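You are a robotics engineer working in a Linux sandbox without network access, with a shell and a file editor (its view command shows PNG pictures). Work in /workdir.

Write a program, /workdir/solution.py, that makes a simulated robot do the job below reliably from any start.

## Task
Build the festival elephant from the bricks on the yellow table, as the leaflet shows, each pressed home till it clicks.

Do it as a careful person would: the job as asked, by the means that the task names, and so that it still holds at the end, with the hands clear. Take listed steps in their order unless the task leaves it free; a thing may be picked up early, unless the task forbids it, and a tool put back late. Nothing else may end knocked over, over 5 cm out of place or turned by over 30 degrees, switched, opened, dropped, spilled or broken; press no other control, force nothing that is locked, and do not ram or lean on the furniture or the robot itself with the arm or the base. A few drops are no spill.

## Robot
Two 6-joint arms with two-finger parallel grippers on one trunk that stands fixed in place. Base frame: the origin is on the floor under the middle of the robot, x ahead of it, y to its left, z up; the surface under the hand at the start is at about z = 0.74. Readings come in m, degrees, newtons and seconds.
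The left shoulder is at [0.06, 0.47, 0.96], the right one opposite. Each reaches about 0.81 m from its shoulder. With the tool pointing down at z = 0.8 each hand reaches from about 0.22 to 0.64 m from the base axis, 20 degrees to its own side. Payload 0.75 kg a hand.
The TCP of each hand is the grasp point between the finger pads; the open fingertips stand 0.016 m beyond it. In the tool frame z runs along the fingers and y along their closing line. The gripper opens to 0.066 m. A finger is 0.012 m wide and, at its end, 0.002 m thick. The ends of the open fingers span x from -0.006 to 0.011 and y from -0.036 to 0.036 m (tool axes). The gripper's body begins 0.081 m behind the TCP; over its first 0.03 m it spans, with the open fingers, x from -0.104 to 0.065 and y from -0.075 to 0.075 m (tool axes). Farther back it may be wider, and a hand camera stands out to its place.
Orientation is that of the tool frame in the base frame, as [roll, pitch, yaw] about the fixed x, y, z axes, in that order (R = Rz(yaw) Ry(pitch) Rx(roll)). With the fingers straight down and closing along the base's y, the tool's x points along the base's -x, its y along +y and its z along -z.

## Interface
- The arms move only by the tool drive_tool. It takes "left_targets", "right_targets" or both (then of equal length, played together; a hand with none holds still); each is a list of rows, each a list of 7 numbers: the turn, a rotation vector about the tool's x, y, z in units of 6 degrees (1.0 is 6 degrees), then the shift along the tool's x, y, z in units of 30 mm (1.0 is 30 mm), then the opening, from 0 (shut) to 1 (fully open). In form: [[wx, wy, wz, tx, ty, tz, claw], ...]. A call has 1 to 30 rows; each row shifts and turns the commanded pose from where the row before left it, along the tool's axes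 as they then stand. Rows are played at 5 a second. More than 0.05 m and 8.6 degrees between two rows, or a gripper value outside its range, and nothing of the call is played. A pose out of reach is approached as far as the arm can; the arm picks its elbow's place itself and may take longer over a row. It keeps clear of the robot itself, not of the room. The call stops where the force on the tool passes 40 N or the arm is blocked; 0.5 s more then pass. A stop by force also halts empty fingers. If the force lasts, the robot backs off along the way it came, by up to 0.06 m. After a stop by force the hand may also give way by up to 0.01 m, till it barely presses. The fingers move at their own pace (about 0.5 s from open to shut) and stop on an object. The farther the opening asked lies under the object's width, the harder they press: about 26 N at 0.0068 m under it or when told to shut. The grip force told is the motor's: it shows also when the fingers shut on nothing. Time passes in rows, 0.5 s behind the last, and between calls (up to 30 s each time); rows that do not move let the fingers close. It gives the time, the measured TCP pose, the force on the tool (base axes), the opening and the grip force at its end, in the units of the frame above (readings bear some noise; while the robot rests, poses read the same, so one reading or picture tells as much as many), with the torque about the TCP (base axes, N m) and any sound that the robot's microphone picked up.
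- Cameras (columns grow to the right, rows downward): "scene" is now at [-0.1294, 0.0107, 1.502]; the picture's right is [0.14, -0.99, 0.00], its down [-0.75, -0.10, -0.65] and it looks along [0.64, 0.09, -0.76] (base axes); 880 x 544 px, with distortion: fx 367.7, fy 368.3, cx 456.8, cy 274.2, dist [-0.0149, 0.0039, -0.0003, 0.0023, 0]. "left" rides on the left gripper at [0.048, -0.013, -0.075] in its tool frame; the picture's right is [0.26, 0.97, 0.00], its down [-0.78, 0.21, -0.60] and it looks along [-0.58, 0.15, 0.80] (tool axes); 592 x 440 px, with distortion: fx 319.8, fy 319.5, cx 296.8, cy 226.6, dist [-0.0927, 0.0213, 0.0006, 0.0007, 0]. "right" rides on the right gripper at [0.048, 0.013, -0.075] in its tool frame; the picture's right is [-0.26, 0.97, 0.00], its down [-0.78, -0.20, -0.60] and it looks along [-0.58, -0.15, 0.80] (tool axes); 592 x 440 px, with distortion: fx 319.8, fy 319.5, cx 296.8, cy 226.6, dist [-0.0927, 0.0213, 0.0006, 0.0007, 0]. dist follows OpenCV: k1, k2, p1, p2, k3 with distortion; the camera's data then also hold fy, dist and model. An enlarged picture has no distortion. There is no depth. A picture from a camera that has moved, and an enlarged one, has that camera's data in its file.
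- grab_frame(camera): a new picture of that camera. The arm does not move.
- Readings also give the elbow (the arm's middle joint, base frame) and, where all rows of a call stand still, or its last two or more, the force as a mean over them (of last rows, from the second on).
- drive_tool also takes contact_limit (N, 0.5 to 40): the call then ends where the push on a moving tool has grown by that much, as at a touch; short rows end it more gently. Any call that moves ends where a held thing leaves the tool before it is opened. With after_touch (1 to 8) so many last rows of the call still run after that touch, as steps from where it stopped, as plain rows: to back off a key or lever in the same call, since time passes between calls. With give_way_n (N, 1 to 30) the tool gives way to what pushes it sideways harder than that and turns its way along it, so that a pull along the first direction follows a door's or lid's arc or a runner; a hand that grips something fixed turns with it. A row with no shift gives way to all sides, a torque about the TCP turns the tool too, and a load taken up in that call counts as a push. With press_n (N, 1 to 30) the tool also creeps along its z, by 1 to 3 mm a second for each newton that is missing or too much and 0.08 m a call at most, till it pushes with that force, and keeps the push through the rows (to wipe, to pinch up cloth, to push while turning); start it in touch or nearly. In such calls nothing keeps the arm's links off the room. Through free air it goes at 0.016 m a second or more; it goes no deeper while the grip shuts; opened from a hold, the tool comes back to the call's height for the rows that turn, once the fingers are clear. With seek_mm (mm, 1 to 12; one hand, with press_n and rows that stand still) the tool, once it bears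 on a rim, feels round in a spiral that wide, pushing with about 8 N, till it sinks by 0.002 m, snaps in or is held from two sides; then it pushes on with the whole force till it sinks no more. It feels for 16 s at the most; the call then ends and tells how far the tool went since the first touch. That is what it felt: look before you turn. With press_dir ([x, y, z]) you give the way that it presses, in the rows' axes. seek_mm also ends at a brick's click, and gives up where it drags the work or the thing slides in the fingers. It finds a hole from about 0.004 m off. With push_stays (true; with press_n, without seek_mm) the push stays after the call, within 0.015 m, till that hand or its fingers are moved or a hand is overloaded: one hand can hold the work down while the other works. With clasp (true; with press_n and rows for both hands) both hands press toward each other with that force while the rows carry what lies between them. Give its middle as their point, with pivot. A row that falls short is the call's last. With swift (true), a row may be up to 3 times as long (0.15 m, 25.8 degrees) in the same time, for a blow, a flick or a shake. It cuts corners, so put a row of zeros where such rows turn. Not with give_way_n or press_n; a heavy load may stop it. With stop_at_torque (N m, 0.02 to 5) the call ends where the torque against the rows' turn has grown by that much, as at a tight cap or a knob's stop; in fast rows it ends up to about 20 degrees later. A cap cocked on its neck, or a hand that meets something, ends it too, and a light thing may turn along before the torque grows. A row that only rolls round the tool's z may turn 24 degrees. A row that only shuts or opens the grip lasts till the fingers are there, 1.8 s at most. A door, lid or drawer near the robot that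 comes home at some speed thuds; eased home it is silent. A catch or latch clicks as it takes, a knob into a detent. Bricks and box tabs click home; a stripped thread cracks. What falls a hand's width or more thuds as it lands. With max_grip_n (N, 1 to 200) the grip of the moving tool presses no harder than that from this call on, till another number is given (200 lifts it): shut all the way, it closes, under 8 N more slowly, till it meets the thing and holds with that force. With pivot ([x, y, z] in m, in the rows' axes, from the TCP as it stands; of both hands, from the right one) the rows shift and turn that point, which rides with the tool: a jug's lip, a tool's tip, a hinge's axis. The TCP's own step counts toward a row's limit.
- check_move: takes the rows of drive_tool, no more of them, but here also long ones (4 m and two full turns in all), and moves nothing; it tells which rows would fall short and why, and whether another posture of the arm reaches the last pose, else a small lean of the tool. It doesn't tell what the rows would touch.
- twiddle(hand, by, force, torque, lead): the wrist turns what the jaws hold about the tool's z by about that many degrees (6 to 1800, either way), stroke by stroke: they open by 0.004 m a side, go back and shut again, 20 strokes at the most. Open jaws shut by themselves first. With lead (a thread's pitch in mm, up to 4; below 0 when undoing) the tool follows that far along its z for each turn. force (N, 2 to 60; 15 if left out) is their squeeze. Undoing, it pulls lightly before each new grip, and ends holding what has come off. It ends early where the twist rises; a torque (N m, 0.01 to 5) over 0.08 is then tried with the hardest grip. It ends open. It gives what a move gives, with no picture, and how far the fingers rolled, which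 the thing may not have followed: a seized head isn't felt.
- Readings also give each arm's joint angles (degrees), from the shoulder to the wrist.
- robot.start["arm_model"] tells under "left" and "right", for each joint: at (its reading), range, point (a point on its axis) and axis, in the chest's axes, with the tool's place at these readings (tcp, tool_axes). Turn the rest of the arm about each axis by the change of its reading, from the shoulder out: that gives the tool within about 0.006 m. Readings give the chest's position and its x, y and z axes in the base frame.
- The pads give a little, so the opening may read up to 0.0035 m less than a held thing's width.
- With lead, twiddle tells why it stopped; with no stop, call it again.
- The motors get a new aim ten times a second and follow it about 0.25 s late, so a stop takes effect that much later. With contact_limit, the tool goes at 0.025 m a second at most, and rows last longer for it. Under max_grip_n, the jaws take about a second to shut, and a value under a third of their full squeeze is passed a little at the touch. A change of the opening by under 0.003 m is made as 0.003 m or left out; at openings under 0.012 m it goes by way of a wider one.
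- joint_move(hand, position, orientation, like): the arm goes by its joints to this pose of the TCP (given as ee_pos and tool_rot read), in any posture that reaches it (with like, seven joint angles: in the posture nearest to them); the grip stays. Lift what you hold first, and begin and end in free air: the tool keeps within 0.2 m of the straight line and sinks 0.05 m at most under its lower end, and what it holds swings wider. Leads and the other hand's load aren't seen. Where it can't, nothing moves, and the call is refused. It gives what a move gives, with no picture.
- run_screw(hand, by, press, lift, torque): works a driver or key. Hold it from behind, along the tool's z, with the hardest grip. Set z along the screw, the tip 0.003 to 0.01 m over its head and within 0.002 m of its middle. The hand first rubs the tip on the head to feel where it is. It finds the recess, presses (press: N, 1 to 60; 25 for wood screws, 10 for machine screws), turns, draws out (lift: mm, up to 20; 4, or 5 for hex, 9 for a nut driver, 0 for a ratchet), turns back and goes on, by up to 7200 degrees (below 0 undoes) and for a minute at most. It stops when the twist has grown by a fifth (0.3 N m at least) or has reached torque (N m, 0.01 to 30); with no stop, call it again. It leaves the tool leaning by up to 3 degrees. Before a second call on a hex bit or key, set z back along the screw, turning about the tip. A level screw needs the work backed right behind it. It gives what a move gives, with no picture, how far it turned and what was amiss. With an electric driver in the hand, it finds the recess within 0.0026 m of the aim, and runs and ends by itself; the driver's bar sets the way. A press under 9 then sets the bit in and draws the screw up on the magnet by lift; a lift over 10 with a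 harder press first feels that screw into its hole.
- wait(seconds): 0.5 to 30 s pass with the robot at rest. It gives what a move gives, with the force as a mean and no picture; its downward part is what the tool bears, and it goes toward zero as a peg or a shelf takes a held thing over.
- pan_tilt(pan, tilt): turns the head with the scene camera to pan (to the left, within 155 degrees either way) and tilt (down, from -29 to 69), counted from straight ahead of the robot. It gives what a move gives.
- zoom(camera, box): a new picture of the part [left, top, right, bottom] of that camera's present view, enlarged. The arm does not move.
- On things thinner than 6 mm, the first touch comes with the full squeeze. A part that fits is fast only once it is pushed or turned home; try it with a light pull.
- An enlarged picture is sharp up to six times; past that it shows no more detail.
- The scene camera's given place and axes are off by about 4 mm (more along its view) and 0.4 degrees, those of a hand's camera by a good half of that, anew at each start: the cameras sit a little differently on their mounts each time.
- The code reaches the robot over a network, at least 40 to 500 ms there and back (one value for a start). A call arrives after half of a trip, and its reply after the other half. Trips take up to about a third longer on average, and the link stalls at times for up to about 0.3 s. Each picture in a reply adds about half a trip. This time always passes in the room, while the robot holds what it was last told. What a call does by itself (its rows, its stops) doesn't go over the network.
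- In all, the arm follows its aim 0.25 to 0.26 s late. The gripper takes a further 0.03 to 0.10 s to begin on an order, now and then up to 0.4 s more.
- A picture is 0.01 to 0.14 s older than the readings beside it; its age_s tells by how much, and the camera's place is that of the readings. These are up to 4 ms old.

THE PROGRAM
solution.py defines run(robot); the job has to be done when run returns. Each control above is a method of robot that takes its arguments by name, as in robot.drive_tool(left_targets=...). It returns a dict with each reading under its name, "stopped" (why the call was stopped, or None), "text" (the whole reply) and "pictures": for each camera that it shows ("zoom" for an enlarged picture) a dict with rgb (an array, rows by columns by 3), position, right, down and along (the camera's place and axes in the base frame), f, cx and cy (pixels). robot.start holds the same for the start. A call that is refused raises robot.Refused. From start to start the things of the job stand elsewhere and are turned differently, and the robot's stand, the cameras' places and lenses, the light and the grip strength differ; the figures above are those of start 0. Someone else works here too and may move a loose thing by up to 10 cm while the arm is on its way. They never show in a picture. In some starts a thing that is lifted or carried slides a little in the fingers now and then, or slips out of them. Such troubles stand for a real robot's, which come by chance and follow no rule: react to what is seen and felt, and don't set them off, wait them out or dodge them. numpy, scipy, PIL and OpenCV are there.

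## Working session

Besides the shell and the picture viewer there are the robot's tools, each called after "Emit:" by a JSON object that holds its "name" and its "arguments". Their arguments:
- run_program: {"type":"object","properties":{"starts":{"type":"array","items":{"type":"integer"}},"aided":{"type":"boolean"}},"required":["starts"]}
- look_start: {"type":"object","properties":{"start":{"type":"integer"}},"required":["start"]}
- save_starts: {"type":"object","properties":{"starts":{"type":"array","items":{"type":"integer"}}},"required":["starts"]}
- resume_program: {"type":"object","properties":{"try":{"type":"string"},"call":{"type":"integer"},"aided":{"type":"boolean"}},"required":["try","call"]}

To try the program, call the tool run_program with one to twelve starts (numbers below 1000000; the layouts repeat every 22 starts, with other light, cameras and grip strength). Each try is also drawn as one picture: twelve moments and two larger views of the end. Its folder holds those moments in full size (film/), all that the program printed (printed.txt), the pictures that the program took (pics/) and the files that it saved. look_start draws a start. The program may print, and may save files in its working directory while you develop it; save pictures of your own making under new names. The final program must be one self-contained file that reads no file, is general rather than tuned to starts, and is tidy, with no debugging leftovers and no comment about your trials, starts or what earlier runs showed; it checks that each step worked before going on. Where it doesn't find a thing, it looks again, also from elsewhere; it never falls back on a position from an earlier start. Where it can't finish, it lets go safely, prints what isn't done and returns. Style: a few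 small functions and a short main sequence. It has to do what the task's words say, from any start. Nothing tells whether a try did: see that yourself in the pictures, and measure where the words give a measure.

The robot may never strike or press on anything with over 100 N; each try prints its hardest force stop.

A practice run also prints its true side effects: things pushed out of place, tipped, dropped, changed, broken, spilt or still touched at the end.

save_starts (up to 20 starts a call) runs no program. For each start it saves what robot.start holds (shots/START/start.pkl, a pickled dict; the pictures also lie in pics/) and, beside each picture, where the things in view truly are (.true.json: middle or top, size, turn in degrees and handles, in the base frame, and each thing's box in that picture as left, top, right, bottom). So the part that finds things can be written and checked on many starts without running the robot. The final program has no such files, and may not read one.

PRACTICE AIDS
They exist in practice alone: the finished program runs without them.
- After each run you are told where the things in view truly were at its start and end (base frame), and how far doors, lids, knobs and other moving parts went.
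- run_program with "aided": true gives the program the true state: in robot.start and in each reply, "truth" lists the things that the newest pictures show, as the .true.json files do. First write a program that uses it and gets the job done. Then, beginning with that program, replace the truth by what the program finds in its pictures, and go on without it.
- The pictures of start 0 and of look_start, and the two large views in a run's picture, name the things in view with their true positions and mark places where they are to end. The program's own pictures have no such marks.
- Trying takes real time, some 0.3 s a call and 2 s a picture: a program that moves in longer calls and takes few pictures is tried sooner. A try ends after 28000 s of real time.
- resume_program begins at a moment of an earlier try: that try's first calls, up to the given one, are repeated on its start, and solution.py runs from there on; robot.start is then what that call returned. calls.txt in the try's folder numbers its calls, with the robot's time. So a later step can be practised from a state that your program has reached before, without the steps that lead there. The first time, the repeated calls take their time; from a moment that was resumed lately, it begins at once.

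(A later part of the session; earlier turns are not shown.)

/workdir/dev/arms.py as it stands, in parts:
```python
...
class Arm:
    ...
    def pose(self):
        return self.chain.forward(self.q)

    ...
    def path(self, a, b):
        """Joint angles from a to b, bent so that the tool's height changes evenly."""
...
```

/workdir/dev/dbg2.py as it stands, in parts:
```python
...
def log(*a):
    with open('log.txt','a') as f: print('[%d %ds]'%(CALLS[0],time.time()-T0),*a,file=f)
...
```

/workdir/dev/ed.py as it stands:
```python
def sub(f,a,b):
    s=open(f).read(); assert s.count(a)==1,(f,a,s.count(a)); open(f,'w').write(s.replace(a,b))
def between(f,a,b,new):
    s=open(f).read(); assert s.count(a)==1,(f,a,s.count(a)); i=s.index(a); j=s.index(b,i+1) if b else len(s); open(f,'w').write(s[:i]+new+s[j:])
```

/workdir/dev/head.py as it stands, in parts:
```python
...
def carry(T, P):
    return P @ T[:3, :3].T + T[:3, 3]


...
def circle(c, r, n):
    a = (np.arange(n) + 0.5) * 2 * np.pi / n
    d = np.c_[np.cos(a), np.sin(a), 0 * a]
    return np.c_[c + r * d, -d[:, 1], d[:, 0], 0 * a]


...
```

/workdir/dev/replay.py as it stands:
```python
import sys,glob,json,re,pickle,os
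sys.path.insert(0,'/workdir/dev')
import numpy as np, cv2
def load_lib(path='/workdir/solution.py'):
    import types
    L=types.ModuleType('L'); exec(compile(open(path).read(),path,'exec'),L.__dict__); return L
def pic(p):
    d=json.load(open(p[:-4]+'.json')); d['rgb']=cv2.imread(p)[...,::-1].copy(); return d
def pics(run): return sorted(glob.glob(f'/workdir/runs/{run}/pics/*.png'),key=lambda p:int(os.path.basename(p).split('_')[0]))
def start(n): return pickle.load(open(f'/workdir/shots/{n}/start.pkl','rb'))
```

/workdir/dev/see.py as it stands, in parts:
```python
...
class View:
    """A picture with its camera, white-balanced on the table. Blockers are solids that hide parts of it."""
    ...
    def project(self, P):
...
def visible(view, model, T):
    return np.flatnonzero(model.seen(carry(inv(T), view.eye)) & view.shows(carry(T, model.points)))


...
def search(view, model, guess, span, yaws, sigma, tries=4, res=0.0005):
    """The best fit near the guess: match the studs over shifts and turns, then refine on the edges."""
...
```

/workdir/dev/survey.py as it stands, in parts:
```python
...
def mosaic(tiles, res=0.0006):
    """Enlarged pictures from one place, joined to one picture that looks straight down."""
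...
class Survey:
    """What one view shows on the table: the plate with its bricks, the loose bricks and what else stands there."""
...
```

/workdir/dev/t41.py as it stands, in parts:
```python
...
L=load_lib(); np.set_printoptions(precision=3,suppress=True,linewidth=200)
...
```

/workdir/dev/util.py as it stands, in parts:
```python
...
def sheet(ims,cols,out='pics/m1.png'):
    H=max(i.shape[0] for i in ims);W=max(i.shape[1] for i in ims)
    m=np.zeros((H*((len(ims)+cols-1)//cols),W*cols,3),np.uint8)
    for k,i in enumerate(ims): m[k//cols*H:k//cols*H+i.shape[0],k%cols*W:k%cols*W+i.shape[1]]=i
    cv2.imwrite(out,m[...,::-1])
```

```bash
cd /workdir; for s in 4 1 18; do echo == $s; grep -v "sight\|off\|bias\|gripped" runs/031_start$s/log.txt | cut -c1-190; done
```

```text
== 4
[12 14s] SURVEY 0 plate q 0.93 [0.393 0.274] 10 unknown []
[12 14s] TIP blue 2x2 0 left -48 [0.546 0.254] [0.493 0.361]
[15 18s] !! the blue 2x2 is not where it was seen
[29 33s] SURVEY 0 plate q 0.93 [0.393 0.274] 10 unknown []
[29 33s] no way orange round 0
[38 43s] SURVEY 0 plate q 0.93 [0.393 0.274] 10 unknown []
[38 44s] TIP grey slope 0 left 38 [0.557 0.326] [0.51  0.377]
[51 63s] laid (-1.3 3.3 0.2 | -0.6 -0.1 0.2) [-4.2  0.7  7.3]
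[55 66s] own up [-0.336  0.942  0.   ]
[55 66s] AT grey slope [0.506 0.388 0.756] 55
[72 84s] SURVEY 0 plate q 0.93 [0.393 0.274] 9 unknown [array([0.521, 0.394])]
[81 96s] SURVEY 0 plate q 0.93 [0.393 0.274] 9 unknown [array([0.521, 0.394])]
[81 96s] TIP pink 2x4 0 left 38 [0.49  0.125] [0.421 0.119]
[94 116s] laid (-1.1 -2.4 0.2 | 0.4 -0.3 0.2) [-2.2  3.4  8.1]
[98 119s] own up [-0.972 -0.236  0.   ]
[98 119s] AT pink 2x4 [0.41  0.116 0.772] 98
[115 137s] SURVEY 0 plate q 0.93 [0.393 0.274] 8 unknown [array([0.439, 0.119]), array([0.521, 0.394])]
[117 146s] forms [(array([-1.,  0.,  0.]), np.float64(0.7)), (array([ 0., -0., -1.]), np.float64(0.24)), (array([ 0., -1.,  0.]), np.float64(0.49))]
[117 146s] TIP pink 2x4 1 left 38 [0.41  0.113] [0.425 0.107]
[131 174s] !! it found no way there; nothing moved
[145 191s] SURVEY 0 plate q 0.93 [0.393 0.274] 8 unknown [array([0.392, 0.093]), array([0.521, 0.394])]
[145 191s] TIP grey 1x2 0 left 38 [0.322 0.418] [0.36  0.408]
[160 210s] laid (-1.1 0.6 -1.3 | 0.1 -0.4 0.0) [-8.2  3.3 17.6]
[164 213s] own up [0.167 0.982 0.087]
[164 213s] AT grey 1x2 [0.362 0.42  0.749] 164
[181 236s] SURVEY 0 plate q 0.93 [0.393 0.274] 7 unknown [array([0.392, 0.093]), array([0.521, 0.394]), array([0.375, 0.423])]
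[183 243s] forms [(array([-1.,  0.,  0.]), np.float64(0.76)), (array([ 0., -0., -1.]), np.float64(0.31)), (array([ 0., -1.,  0.]), np.float64(0.57))]
[183 243s] TIP grey 1x2 1 left 38 [0.37  0.421] [0.393 0.412]
[195 266s] laid (1.7 2.0 0.6 | -0.4 0.0 0.4) [-2.8  0.   5.9]
[199 269s] own up [ 0.013  0.086 -0.996]
[199 269s] AT grey 1x2 [0.394 0.42  0.752] 199
[216 288s] SURVEY 0 plate q 0.93 [0.393 0.274] 7 unknown [array([0.392, 0.093]), array([0.521, 0.394]), array([0.411, 0.431])]
[225 299s] SURVEY 0 plate q 0.93 [0.393 0.274] 7 unknown [array([0.392, 0.093]), array([0.521, 0.394]), array([0.411, 0.431])]
[225 299s] TIP red 2x4 0 right 38 [ 0.519 -0.08 ] [ 0.44  -0.144]
[249 323s] laid (-2.8 -3.8 -0.1 | 0.9 -0.6 -0.4) [-3.  -1.6  6.7]
[253 325s] own up [ 0.164 -0.986  0.   ]
[253 325s] AT red 2x4 [ 0.442 -0.156  0.772] 253
[270 343s] SURVEY 0 plate q 0.93 [0.393 0.274] 6 unknown [array([ 0.477, -0.159]), array([0.392, 0.093]), array([0.521, 0.394]), array([0.411, 0.431])]
[272 352s] forms [(array([-1.,  0.,  0.]), np.float64(0.65)), (array([ 0., -0., -1.]), np.float64(0.26)), (array([ 0., -1.,  0.]), np.float64(0.42))]
[272 352s] plain relay first
[295 379s] laid (-1.1 -2.0 -2.1 | 0.2 -0.2 -0.4) [-1.3 -1.8 12.6]
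[310 394s] SURVEY 0 plate q 0.93 [0.393 0.274] 6 unknown [array([ 0.461, -0.149]), array([0.392, 0.093]), array([0.521, 0.394]), array([0.411, 0.431])]
[310 394s] no way red 2x4 1
[319 404s] SURVEY 0 plate q 0.93 [0.393 0.274] 6 unknown [array([ 0.461, -0.149]), array([0.392, 0.093]), array([0.521, 0.394]), array([0.411, 0.431])]
[319 404s] plain relay first
[330 417s] laid (1.3 -0.5 1.5 | 0.2 0.4 0.1) [-1.8 -0.8  7.8]
[345 431s] SURVEY 0 plate q 0.93 [0.393 0.274] 6 unknown [array([ 0.461, -0.149]), array([0.392, 0.093]), array([0.521, 0.394]), array([0.411, 0.431])]
[345 431s] TIP grey 2x2 0 left 38 [0.553 0.467] [0.538 0.472]
[363 446s] !! the left hand was stopped: stopped in row 9 (left hand): the held thing left the tool; the commanded pose is now the measured one
[377 459s] SURVEY 0 plate q 0.93 [0.393 0.274] 6 unknown [array([ 0.461, -0.149]), array([0.392, 0.093]), array([0.521, 0.394]), array([0.411, 0.431])]
== 1
[12 12s] SURVEY 0 plate q 0.92 [ 0.504 -0.26 ] 11 unknown []
[12 12s] TIP blue 2x2 0 left 38 [0.479 0.06 ] [0.371 0.091]
[15 17s] !! the blue 2x2 is not where it was seen
[29 31s] SURVEY 0 plate q 0.92 [ 0.504 -0.26 ] 11 unknown []
[29 32s] TIP orange round 0 right 38 [ 0.569 -0.406] [ 0.559 -0.417]
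[32 35s] !! a thing seems to have moved
[46 49s] SURVEY 0 plate q 0.92 [ 0.504 -0.26 ] 11 unknown []
[46 49s] TIP grey slope 0 right 38 [0.421 0.012] [0.324 0.078]
[59 68s] laid (-4.1 -3.7 -1.8 | 0.6 -0.8 -0.1) [-2.4 -4.3  7.4]
[63 71s] own up [ 0.55  -0.835  0.   ]
[63 71s] AT grey slope [0.33  0.068 0.756] 63
[80 89s] SURVEY 0 plate q 0.92 [ 0.504 -0.26 ] 10 unknown [array([0.333, 0.07 ])]
[89 101s] SURVEY 0 plate q 0.92 [ 0.504 -0.26 ] 10 unknown [array([0.333, 0.071])]
[89 101s] TIP pink 2x4 0 right -48 [ 0.635 -0.543] [ 0.562 -0.531]
[92 106s] !! a thing seems to have moved
[106 120s] SURVEY 0 plate q 0.92 [ 0.504 -0.26 ] 10 unknown [array([0.333, 0.07 ])]
[106 120s] TIP grey 1x2 0 left -48 [ 0.478 -0.095] [ 0.291 -0.085]
[118 138s] laid (4.2 -2.6 -3.0 | 0.3 0.4 0.4) [-1.8  6.3  9.7]
[122 141s] own up [0.594 0.804 0.   ]
[122 141s] AT grey 1x2 [ 0.298 -0.076  0.756] 122
[139 162s] SURVEY 0 plate q 0.92 [ 0.504 -0.26 ] 9 unknown [array([0.333, 0.07 ]), array([ 0.306, -0.081])]
[141 170s] forms [(array([-1.,  0.,  0.]), np.float64(0.42)), (array([ 0., -0., -1.]), np.float64(0.26)), (array([ 0., -1.,  0.]), np.float64(0.51))]
[141 170s] plain relay first
[142 172s] !! it found no way there; nothing moved
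[156 189s] SURVEY 0 plate q 0.92 [ 0.504 -0.26 ] 9 unknown [array([0.333, 0.071]), array([ 0.306, -0.081])]
[156 189s] TIP red 2x4 0 right 38 [ 0.644 -0.214] [ 0.481 -0.421]
[169 211s] laid (-0.7 3.3 -0.4 | -0.4 -0.2 0.0) [-2.8 -1.3  7. ]
[173 214s] own up [-0.592  0.806  0.   ]
[173 214s] AT red 2x4 [ 0.474 -0.412  0.772] 173
[190 237s] SURVEY 0 plate q 0.92 [ 0.504 -0.26 ] 8 unknown [array([ 0.508, -0.432]), array([0.333, 0.07 ]), array([ 0.306, -0.081])]
[192 246s] forms [(array([-1.,  0.,  0.]), np.float64(0.67)), (array([ 0., -0., -1.]), np.float64(0.23)), (array([ 0., -1.,  0.]), np.float64(0.48))]
[192 246s] TIP red 2x4 1 right 38 [ 0.474 -0.41 ] [ 0.508 -0.454]
[203 271s] laid (1.2 1.6 1.4 | -0.1 -0.3 0.5) [-1.6  0.   0.5]
[207 274s] own up [-0.049  0.072 -0.996]
[207 274s] AT red 2x4 [ 0.49  -0.428  0.754] 207
[224 292s] SURVEY 0 plate q 0.92 [ 0.504 -0.26 ] 8 unknown [array([ 0.509, -0.432]), array([0.333, 0.07 ]), array([ 0.306, -0.081])]
[233 303s] SURVEY 0 plate q 0.92 [ 0.504 -0.26 ] 8 unknown [array([ 0.509, -0.433]), array([0.333, 0.071]), array([ 0.306, -0.081])]
[233 303s] TIP grey 2x2 0 right 38 [ 0.398 -0.172] [ 0.339 -0.258]
[252 324s] laid (-1.7 -2.7 -1.9 | 0.4 -0.4 0.0) [-4.9 -2.9 16.1]
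[256 327s] own up [ 0.578 -0.816  0.   ]
[256 327s] AT grey 2x2 [ 0.346 -0.268  0.756] 256
[273 345s] SURVEY 0 plate q 0.92 [ 0.504 -0.26 ] 7 unknown [array([ 0.509, -0.433]), array([ 0.363, -0.272]), array([0.333, 0.07 ]), array([ 0.306, -0.081])]
[282 358s] SURVEY 0 plate q 0.92 [ 0.504 -0.26 ] 7 unknown [array([ 0.509, -0.433]), array([ 0.363, -0.271]), array([0.333, 0.07 ]), array([ 0.306, -0.081])]
== 18
[12 13s] SURVEY 0 plate q 0.93 [0.484 0.053] 11 unknown []
[12 13s] TIP blue 2x2 0 left -48 [0.31  0.193] [0.295 0.201]
[17 21s] !! the blue 2x2 is not where it was seen
[31 35s] SURVEY 0 plate q 0.93 [0.484 0.053] 11 unknown []
[31 35s] TIP orange round 0 left 38 [0.3   0.051] [0.304 0.062]
[44 52s] laid (-4.1 3.9 -4.7 | -0.6 -0.1 0.4) [-5.1  6.5 15.2]
[48 57s] own up [0.848 0.53  0.   ]
[48 57s] AT orange round [0.314 0.068 0.756] 48
[65 74s] SURVEY 0 plate q 0.93 [0.484 0.053] 10 unknown [array([0.331, 0.067])]
[74 86s] SURVEY 0 plate q 0.93 [0.484 0.053] 10 unknown [array([0.331, 0.067])]
[74 86s] TIP grey slope 0 right -48 [0.381 0.014] [ 0.308 -0.034]
[87 106s] laid (-2.8 0.8 2.3 | -0.1 -0.1 0.0) [-0.6 -2.7  0.9]
[91 108s] own up [ 0.488 -0.873  0.   ]
[91 108s] AT grey slope [ 0.314 -0.044  0.756] 91
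[108 127s] SURVEY 0 plate q 0.93 [0.484 0.053] 9 unknown [array([ 0.318, -0.036]), array([0.331, 0.067])]
[117 138s] SURVEY 0 plate q 0.93 [0.484 0.053] 9 unknown [array([ 0.318, -0.036]), array([0.331, 0.067])]
[117 138s] TIP pink 2x4 0 right -48 [ 0.69  -0.133] [ 0.542 -0.353]
[127 151s] !! the pink 2x4 is not where it was seen
[141 168s] SURVEY 0 plate q 0.93 [0.484 0.053] 9 unknown [array([ 0.318, -0.036]), array([0.331, 0.067])]
[141 169s] TIP grey 1x2 0 left 38 [0.482 0.275] [0.501 0.265]
[154 190s] laid (-3.9 4.0 -4.8 | -0.7 -0.3 0.0) [-6.6  2.7 13.8]
[158 193s] own up [0.419 0.908 0.   ]
[158 193s] AT grey 1x2 [0.506 0.276 0.756] 158
[175 214s] SURVEY 0 plate q 0.93 [0.484 0.053] 8 unknown [array([ 0.318, -0.036]), array([0.331, 0.067]), array([0.527, 0.286])]
[177 221s] forms [(array([-1.,  0.,  0.]), np.float64(0.61)), (array([ 0., -0., -1.]), np.float64(0.21)), (array([ 0., -1.,  0.]), np.float64(0.75))]
[177 221s] TIP grey 1x2 1 left 38 [0.516 0.279] [0.507 0.244]
[194 255s] laid (-3.1 4.4 -1.7 | -0.5 -0.5 0.5) [-4.7  1.8 10.9]
[198 258s] own up [-0.007  0.087 -0.996]
[198 258s] AT grey 1x2 [0.506 0.26  0.753] 198
[215 278s] SURVEY 0 plate q 0.93 [0.484 0.053] 8 unknown [array([ 0.318, -0.036]), array([0.331, 0.067]), array([0.52 , 0.273])]
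[224 288s] SURVEY 0 plate q 0.93 [0.484 0.053] 8 unknown [array([ 0.318, -0.036]), array([0.331, 0.067]), array([0.52 , 0.273])]
[224 288s] plain relay first
[235 300s] laid (-0.3 0.1 -0.1 | 0.1 0.1 0.1) [-1.8 -1.2  8.1]
[250 314s] SURVEY 0 plate q 0.93 [0.484 0.053] 8 unknown [array([ 0.318, -0.036]), array([0.331, 0.067]), array([0.52 , 0.273])]
[250 314s] TIP red 2x4 0 right 38 [ 0.475 -0.285] [ 0.492 -0.288]
[262 330s] laid (-1.4 -3.2 -0.4 | 0.4 -0.1 -0.4) [-3.4 -0.4  8.3]
[266 332s] own up [-0.145 -0.989  0.   ]
[266 332s] AT red 2x4 [ 0.49  -0.3    0.772] 266
[283 351s] SURVEY 0 plate q 0.93 [0.484 0.053] 7 unknown [array([ 0.524, -0.312]), array([ 0.318, -0.036]), array([0.331, 0.067]), array([0.52 , 0.273])]
[285 360s] forms [(array([-1.,  0.,  0.]), np.float64(0.63)), (array([ 0., -0., -1.]), np.float64(0.24)), (array([ 0., -1.,  0.]), np.float64(0.47))]
[285 360s] TIP red 2x4 1 right 38 [ 0.497 -0.3  ] [ 0.478 -0.269]
[296 380s] laid (1.3 -1.7 1.3 | 0.0 -0.1 -0.4) [-1.9 -0.7  1.3]
[300 382s] own up [-0.011 -0.086 -0.996]
[300 382s] AT red 2x4 [ 0.474 -0.3    0.754] 300
[317 399s] SURVEY 0 plate q 0.93 [0.484 0.053] 7 unknown [array([ 0.488, -0.307]), array([ 0.318, -0.036]), array([0.331, 0.067]), array([0.52 , 0.273])]
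[326 409s] SURVEY 0 plate q 0.93 [0.484 0.053] 7 unknown [array([ 0.488, -0.307]), array([ 0.318, -0.036]), array([0.331, 0.067]), array([0.52 , 0.273])]
[326 410s] TIP grey 2x2 0 left 38 [0.607 0.089] [0.421 0.281]
[339 429s] laid (-3.3 3.8 -4.6 | -0.4 -0.6 -0.6) [-5.4  2.5 15.3]
[343 432s] own up [0.444 0.896 0.   ]
[343 432s] AT grey 2x2 [0.426 0.292 0.756] 343
[360 449s] SURVEY 0 plate q 0.93 [0.484 0.053] 6 unknown [array([ 0.488, -0.307]), array([0.446, 0.302]), array([ 0.318, -0.036]), array([0.331, 0.067]), array([0.52 , 0.273])]
[369 459s] SURVEY 0 plate q 0.93 [0.484 0.053] 6 unknown [array([ 0.488, -0.307]), array([0.446, 0.301]), array([ 0.318, -0.036]), array([0.331, 0.067]), array([0.52 , 0.273])]
```

```bash
cd /workdir; for s in 4 1 18; do echo == $s; grep -B3 "!!" runs/031_start$s/log.txt | grep "sight\|!!" | cut -c1-150; ls runs/031_start$s/*.pkl; done; cd dev; cat > t42.py <<'EOF'
from t41 import *
ims=[]
for f in sys.argv[1:]:
    d,guess,what=pickle.load(open(f,'rb')); v=L.View.__new__(L.View); v.__dict__.update(d)
    part={s.part.name:s.part for s in L.LEAFLET}[what]
    im=v.rgb.copy()
    for u in v.project(L.carry(guess,part.model.points[L.visible(v,part.model,guess)])): cv2.circle(im,(int(u[0]),int(u[1])),1,(255,0,255),-1)
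    ims.append(im)
sheet(ims,2,'../pics/m1.png')
EOF
python t42.py ../runs/031_start*/dump*sight.pkl
```

```text
== 4
[15 18s] sight blue 2x2 0.05 (-1.4 8.9 3.0 | -3.9 4.3 -7.2)
[15 18s] !! the blue 2x2 is not where it was seen
[126 162s] sight pink 2x4 0.82 (-1.2 -0.6 -0.0 | -0.2 1.0 -0.4)
[131 174s] !! it found no way there; nothing moved
[361 443s] sight grey 2x2 0.78 (-0.0 0.1 0.0 | 0.0 -0.1 -0.1)
[363 446s] !! the left hand was stopped: stopped in row 9 (left hand): the held thing left the tool; the commanded pose is now the measured one
runs/031_start4/dump_15_sight.pkl
== 1
[15 17s] sight blue 2x2 0.01 (-8.1 -7.8 -0.0 | 5.5 0.1 2.5)
[15 17s] !! the blue 2x2 is not where it was seen
[32 35s] sight orange round 0.84 (11.0 -16.3 12.4 | 4.1 -2.2 -7.9)
[32 35s] !! a thing seems to have moved
[92 106s] sight pink 2x4 0.85 (-11.9 2.8 -6.4 | 0.7 2.0 0.7)
[92 106s] !! a thing seems to have moved
[142 172s] !! it found no way there; nothing moved
runs/031_start1/dump_113_sight.pkl
runs/031_start1/dump_15_sight.pkl
== 18
[15 18s] sight blue 2x2 0.73 (-8.2 -9.5 -3.3 | -2.4 1.3 4.3)
[17 21s] sight blue 2x2 0.49 (-4.9 -0.3 0.8 | 1.2 -6.9 -0.5)
[17 21s] !! the blue 2x2 is not where it was seen
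[124 148s] sight pink 2x4 0.56 (0.4 -0.3 0.6 | -0.0 -0.4 -0.3)
[127 151s] sight pink 2x4 0.54 (-0.0 -0.1 -0.0 | 0.0 -0.1 0.0)
[127 151s] !! the pink 2x4 is not where it was seen
runs/031_start18/dump_124_sight.pkl
runs/031_start18/dump_127_sight.pkl
runs/031_start18/dump_17_sight.pkl
```

View /workdir/pics/m1.png

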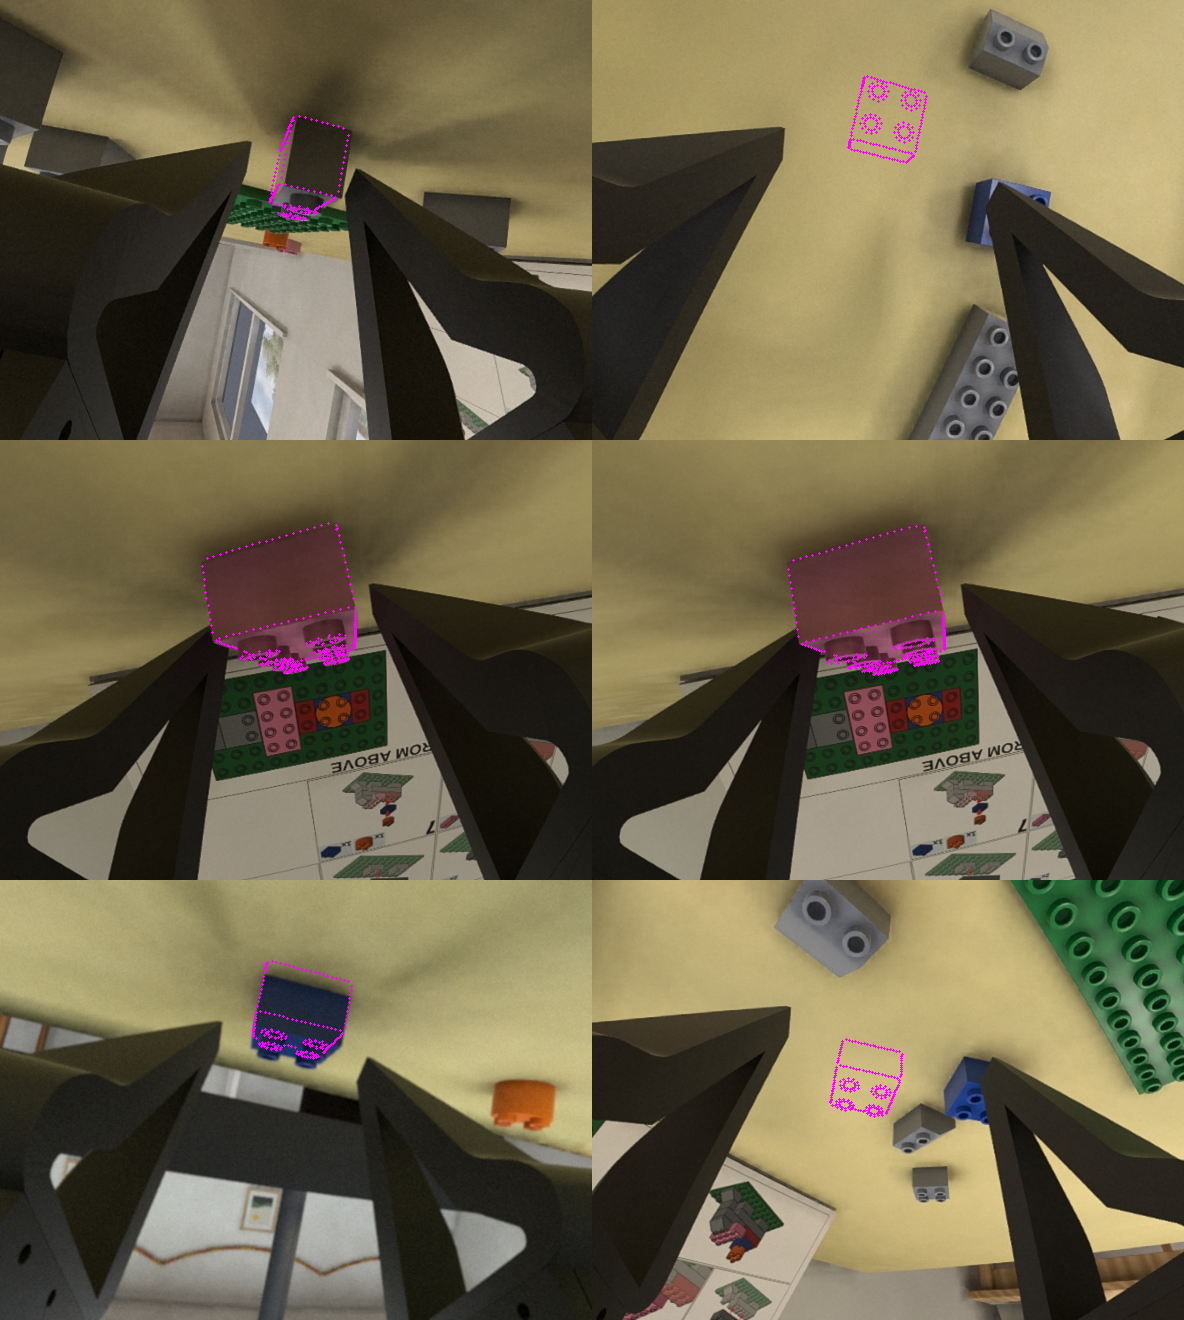

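```bash
cd /workdir/dev; cat >> replay.py <<'EOF'
def surveys(run):
    """lists of zoom tiles, one per survey"""
    out=[]
    for p in pics(run):
        if p.endswith('_scene.png'): out.append([])
        elif p.endswith('_zoom.png') and out: out[-1].append(p)
    return [o for o in out if len(o)==8]
EOF
cat > t43.py <<'EOF'
from t41 import *
for run in ('031_start1','031_start4','031_start18'):
    S=surveys(run)
    for tiles in S[:3]:
        t=L.Survey(L.mosaic([pic(p) for p in tiles]),0)
        print(run,[(b.part.name,b.pose[:2,3]) for b in t.bricks if b.part.name in('blue 2x2','orange round','pink 2x4')])
EOF
python t43.py
```

```text
031_start1 [('pink 2x4', array([ 0.635, -0.543])), ('blue 2x2', array([0.479, 0.06 ])), ('orange round', array([ 0.569, -0.405]))]
031_start1 [('pink 2x4', array([ 0.635, -0.543])), ('blue 2x2', array([0.407, 0.101])), ('orange round', array([ 0.569, -0.406]))]
031_start1 [('pink 2x4', array([ 0.635, -0.543])), ('blue 2x2', array([0.407, 0.101])), ('orange round', array([ 0.569, -0.405]))]
031_start4 [('pink 2x4', array([0.49 , 0.125])), ('blue 2x2', array([0.546, 0.254]))]
031_start4 [('blue 2x2', array([0.507, 0.304])), ('pink 2x4', array([0.49 , 0.125]))]
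031_start4 [('blue 2x2', array([0.507, 0.304])), ('pink 2x4', array([0.49 , 0.125]))]
031_start18 [('pink 2x4', array([ 0.69 , -0.133])), ('blue 2x2', array([0.31 , 0.193])), ('orange round', array([0.3  , 0.051]))]
031_start18 [('pink 2x4', array([ 0.69 , -0.133])), ('blue 2x2', array([0.31 , 0.193])), ('orange round', array([0.3  , 0.051]))]
031_start18 [('pink 2x4', array([ 0.69 , -0.133])), ('blue 2x2', array([0.31 , 0.193]))]
```

```bash
cd /workdir/dev; cat > t44.py <<'EOF'
from t41 import *
def cases():
    for run in ('031_start4','031_start1','031_start18'):
        P=pics(run); calls=[l.split() for l in open(f'/workdir/runs/{run}/calls.txt') if l[0].isdigit()]
        picn=[int(c[0]) for c in calls if c[-1] in('grab_frame','zoom')]
        hand=[p for p in P if p.endswith(('_left.png','_right.png')) and not os.path.basename(p).startswith('000')]
        for l in open(f'/workdir/runs/{run}/log.txt'):
            m=re.search(r'AT (\w+ \w+) \[(.*)\] (\d+)',l)
            if m:
                n=int(m[3]); got=[p for p in hand if n<int(os.path.basename(p).split('_')[0])<=n+7]
                yield run,m[1],np.array(m[2].split(),float),got
if __name__=='__main__':
    ims=[]
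    for run,name,P,got in cases():
        print(run,name,P,[os.path.basename(g) for g in got])
        for g in got[:2]:
            v=L.View(pic(g)); c=v.project(P[None])[0].astype(int); r=90
            im=np.pad(v.rgb,((r,r),(r,r),(0,0)))[max(c[1],0):max(c[1],0)+2*r,max(c[0],0):max(c[0],0)+2*r]
            ims.append(cv2.resize(im,None,fx=1.3,fy=1.3,interpolation=cv2.INTER_CUBIC))
    sheet(ims,8,'../pics/m1.png')
EOF
python t44.py
```

```text
031_start4 grey slope [0.506 0.388 0.756] []
031_start4 pink 2x4 [0.41  0.116 0.772] ['104_left.png']
031_start4 grey 1x2 [0.362 0.42  0.749] ['168_left.png', '171_left.png']
031_start4 grey 1x2 [0.394 0.42  0.752] ['206_left.png']
031_start4 red 2x4 [ 0.442 -0.156  0.772] ['254_right.png', '256_right.png', '258_right.png']
031_start1 grey slope [0.33  0.068 0.756] []
031_start1 grey 1x2 [ 0.298 -0.076  0.756] ['123_left.png', '125_left.png']
031_start1 red 2x4 [ 0.474 -0.412  0.772] ['177_right.png', '179_right.png']Traceback (most recent call last):
  File "/workdir/dev/t44.py", line 19, in <module>
    ims.append(cv2.resize(im,None,fx=1.3,fy=1.3,interpolation=cv2.INTER_CUBIC))
               ~~~~~~~~~~^^^^^^^^^^^^^^^^^^^^^^^^^^^^^^^^^^^^^^^^^^^^^^^^^^^^^
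cv2.error: OpenCV(4.12.0) /io/opencv/modules/imgproc/src/resize.cpp:4208: error: (-215:Assertion failed) !ssize.empty() in function 'resize'
```

View /workdir/pics/m1.png

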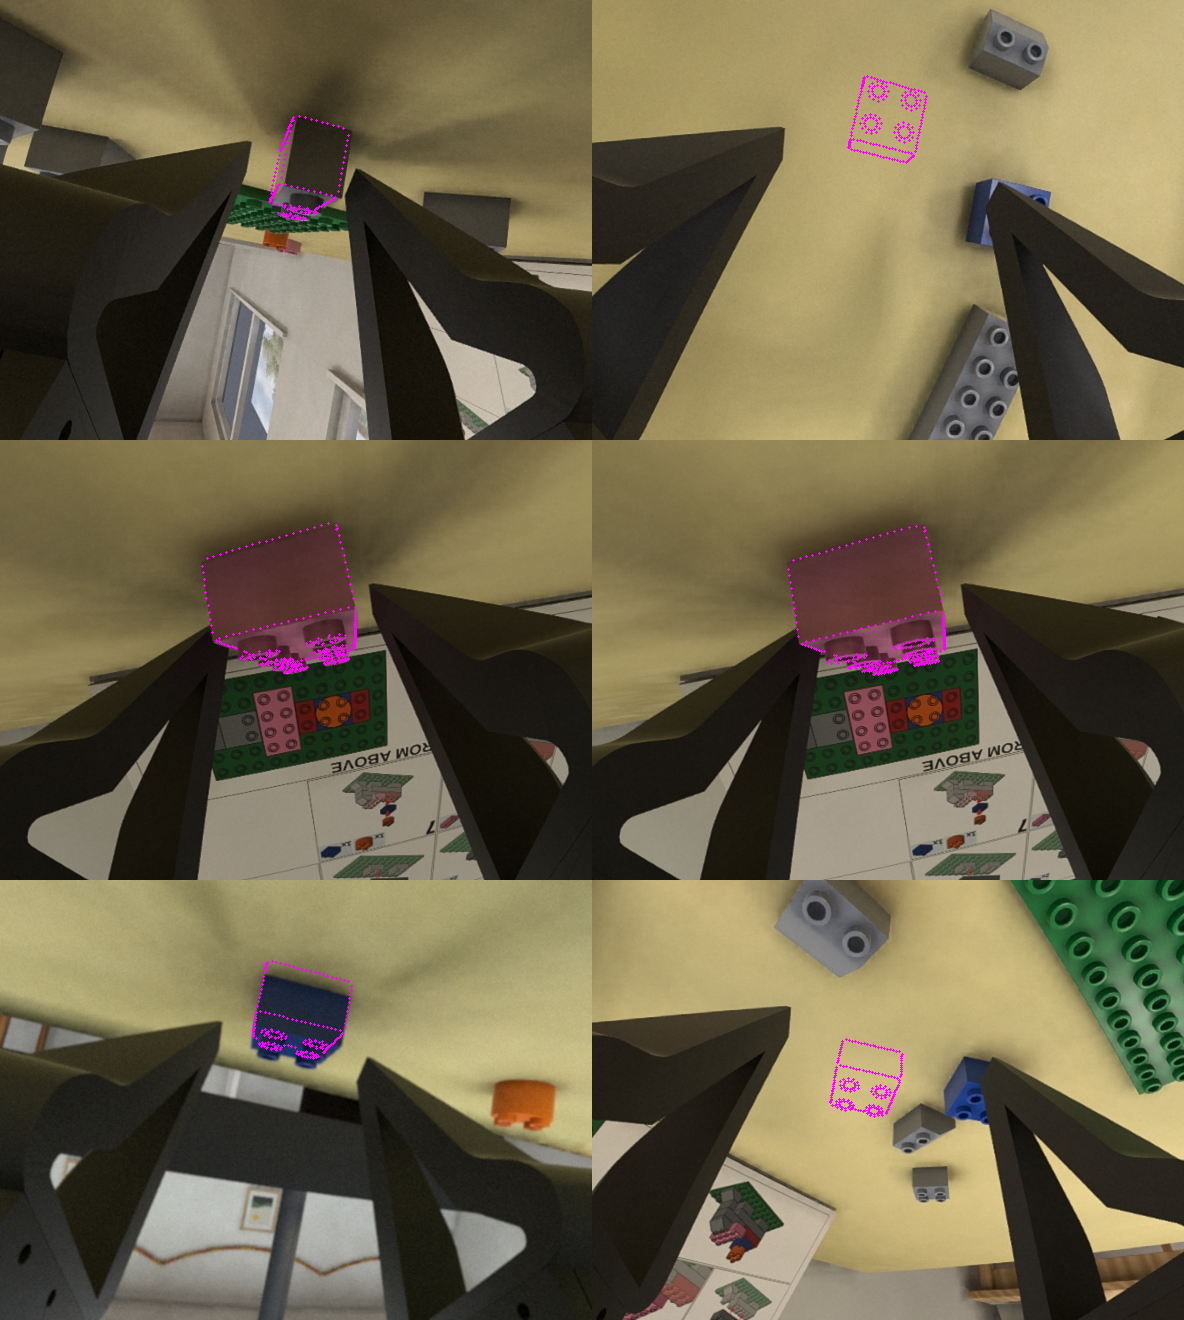

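```bash
cd /workdir/dev; ls ../runs/031_start4/pics | head -30 | tr '\n' ' '; head -20 ../runs/031_start4/calls.txt | tr '\n' ';'; cat >> replay.py <<'EOF'
def by_call(run):
    """call number -> picture path (whole tries only)"""
    calls=[l.split() for l in open(f'/workdir/runs/{run}/calls.txt') if l[0].isdigit()]
    n=[int(c[0]) for c in calls if c[-1] in('grab_frame','zoom')]
    P=[p for p in pics(run) if not os.path.basename(p).startswith('000')]
    return dict(zip(n[len(n)-len(P):],P))
EOF
python - <<'EOF'
from ed import *
between('t44.py',"        P=pics(run)","        for l in open","        B=by_call(run)\n")
sub('t44.py',"[p for p in hand if n<int(os.path.basename(p).split('_')[0])<=n+7]","[B[k] for k in range(n+1,n+7) if k in B]")
EOF
python t44.py
```

```text
000_left.json 000_left.png 000_right.json 000_right.png 000_scene.json 000_scene.png 005_scene.json 005_scene.png 006_zoom.json 006_zoom.png 007_zoom.json 007_zoom.png 008_zoom.json 008_zoom.png 009_zoom.json 009_zoom.png 010_zoom.json 010_zoom.png 011_zoom.json 011_zoom.png 012_zoom.json 012_zoom.png 013_zoom.json 013_zoom.png 017_left.json 017_left.png 024_scene.json 024_scene.png 025_zoom.json 025_zoom.png 1 1.3 s pan_tilt;2 2.7 s joint_move;3 5.3 s joint_move;4 5.4 s grab_frame;5 5.7 s zoom;6 6.0 s zoom;7 6.2 s zoom;8 6.5 s zoom;9 6.7 s zoom;10 7.0 s zoom;11 7.2 s zoom;12 7.4 s zoom;13 13.3 s joint_move;14 14.3 s drive_tool;15 14.5 s grab_frame;16 16.3 s drive_tool;17 17.6 s drive_tool;18 18.7 s drive_tool;19 20.0 s drive_tool;20 21.9 s joint_move;031_start4 grey slope [0.506 0.388 0.756] ['065_left.png', '067_left.png', '070_left.png']
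031_start4 pink 2x4 [0.41  0.116 0.772] ['114_left.png', '116_left.png', '118_left.png']
031_start4 grey 1x2 [0.362 0.42  0.749] ['189_left.png', '191_left.png', '193_left.png']
031_start4 grey 1x2 [0.394 0.42  0.752] ['226_left.png', '229_left.png', '231_left.png']
031_start4 red 2x4 [ 0.442 -0.156  0.772] ['283_right.png', '285_right.png', '287_right.png']
031_start1 grey slope [0.33  0.068 0.756] ['073_right.png', '075_right.png', '077_right.png']
031_start1 grey 1x2 [ 0.298 -0.076  0.756] ['139_left.png', '141_left.png', '144_left.png']
031_start1 red 2x4 [ 0.474 -0.412  0.772] ['195_right.png', '197_right.png', '199_right.png']
031_start1 red 2x4 [ 0.49  -0.428  0.754] ['232_right.png', '234_right.png', '237_right.png']
031_start1 grey 2x2 [ 0.346 -0.268  0.756] ['284_right.png', '286_right.png', '288_right.png']
031_start18 orange round [0.314 0.068 0.756] ['058_left.png', '060_left.png', '063_left.png']
031_start18 grey slope [ 0.314 -0.044  0.756] ['106_right.png', '109_right.png', '111_right.png']
031_start18 grey 1x2 [0.506 0.276 0.756] ['181_left.png', '183_left.png', '185_left.png']
031_start18 grey 1x2 [0.506 0.26  0.753] ['224_left.png', '226_left.png', '229_left.png']
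031_start18 red 2x4 [ 0.49  -0.3    0.772] ['295_right.png', '297_right.png', '299_right.png']
031_start18 red 2x4 [ 0.474 -0.3    0.754] ['332_right.png', '334_right.png', '336_right.png']
031_start18 grey 2x2 [0.426 0.292 0.756] ['376_left.png', '378_left.png', '380_left.png']
```

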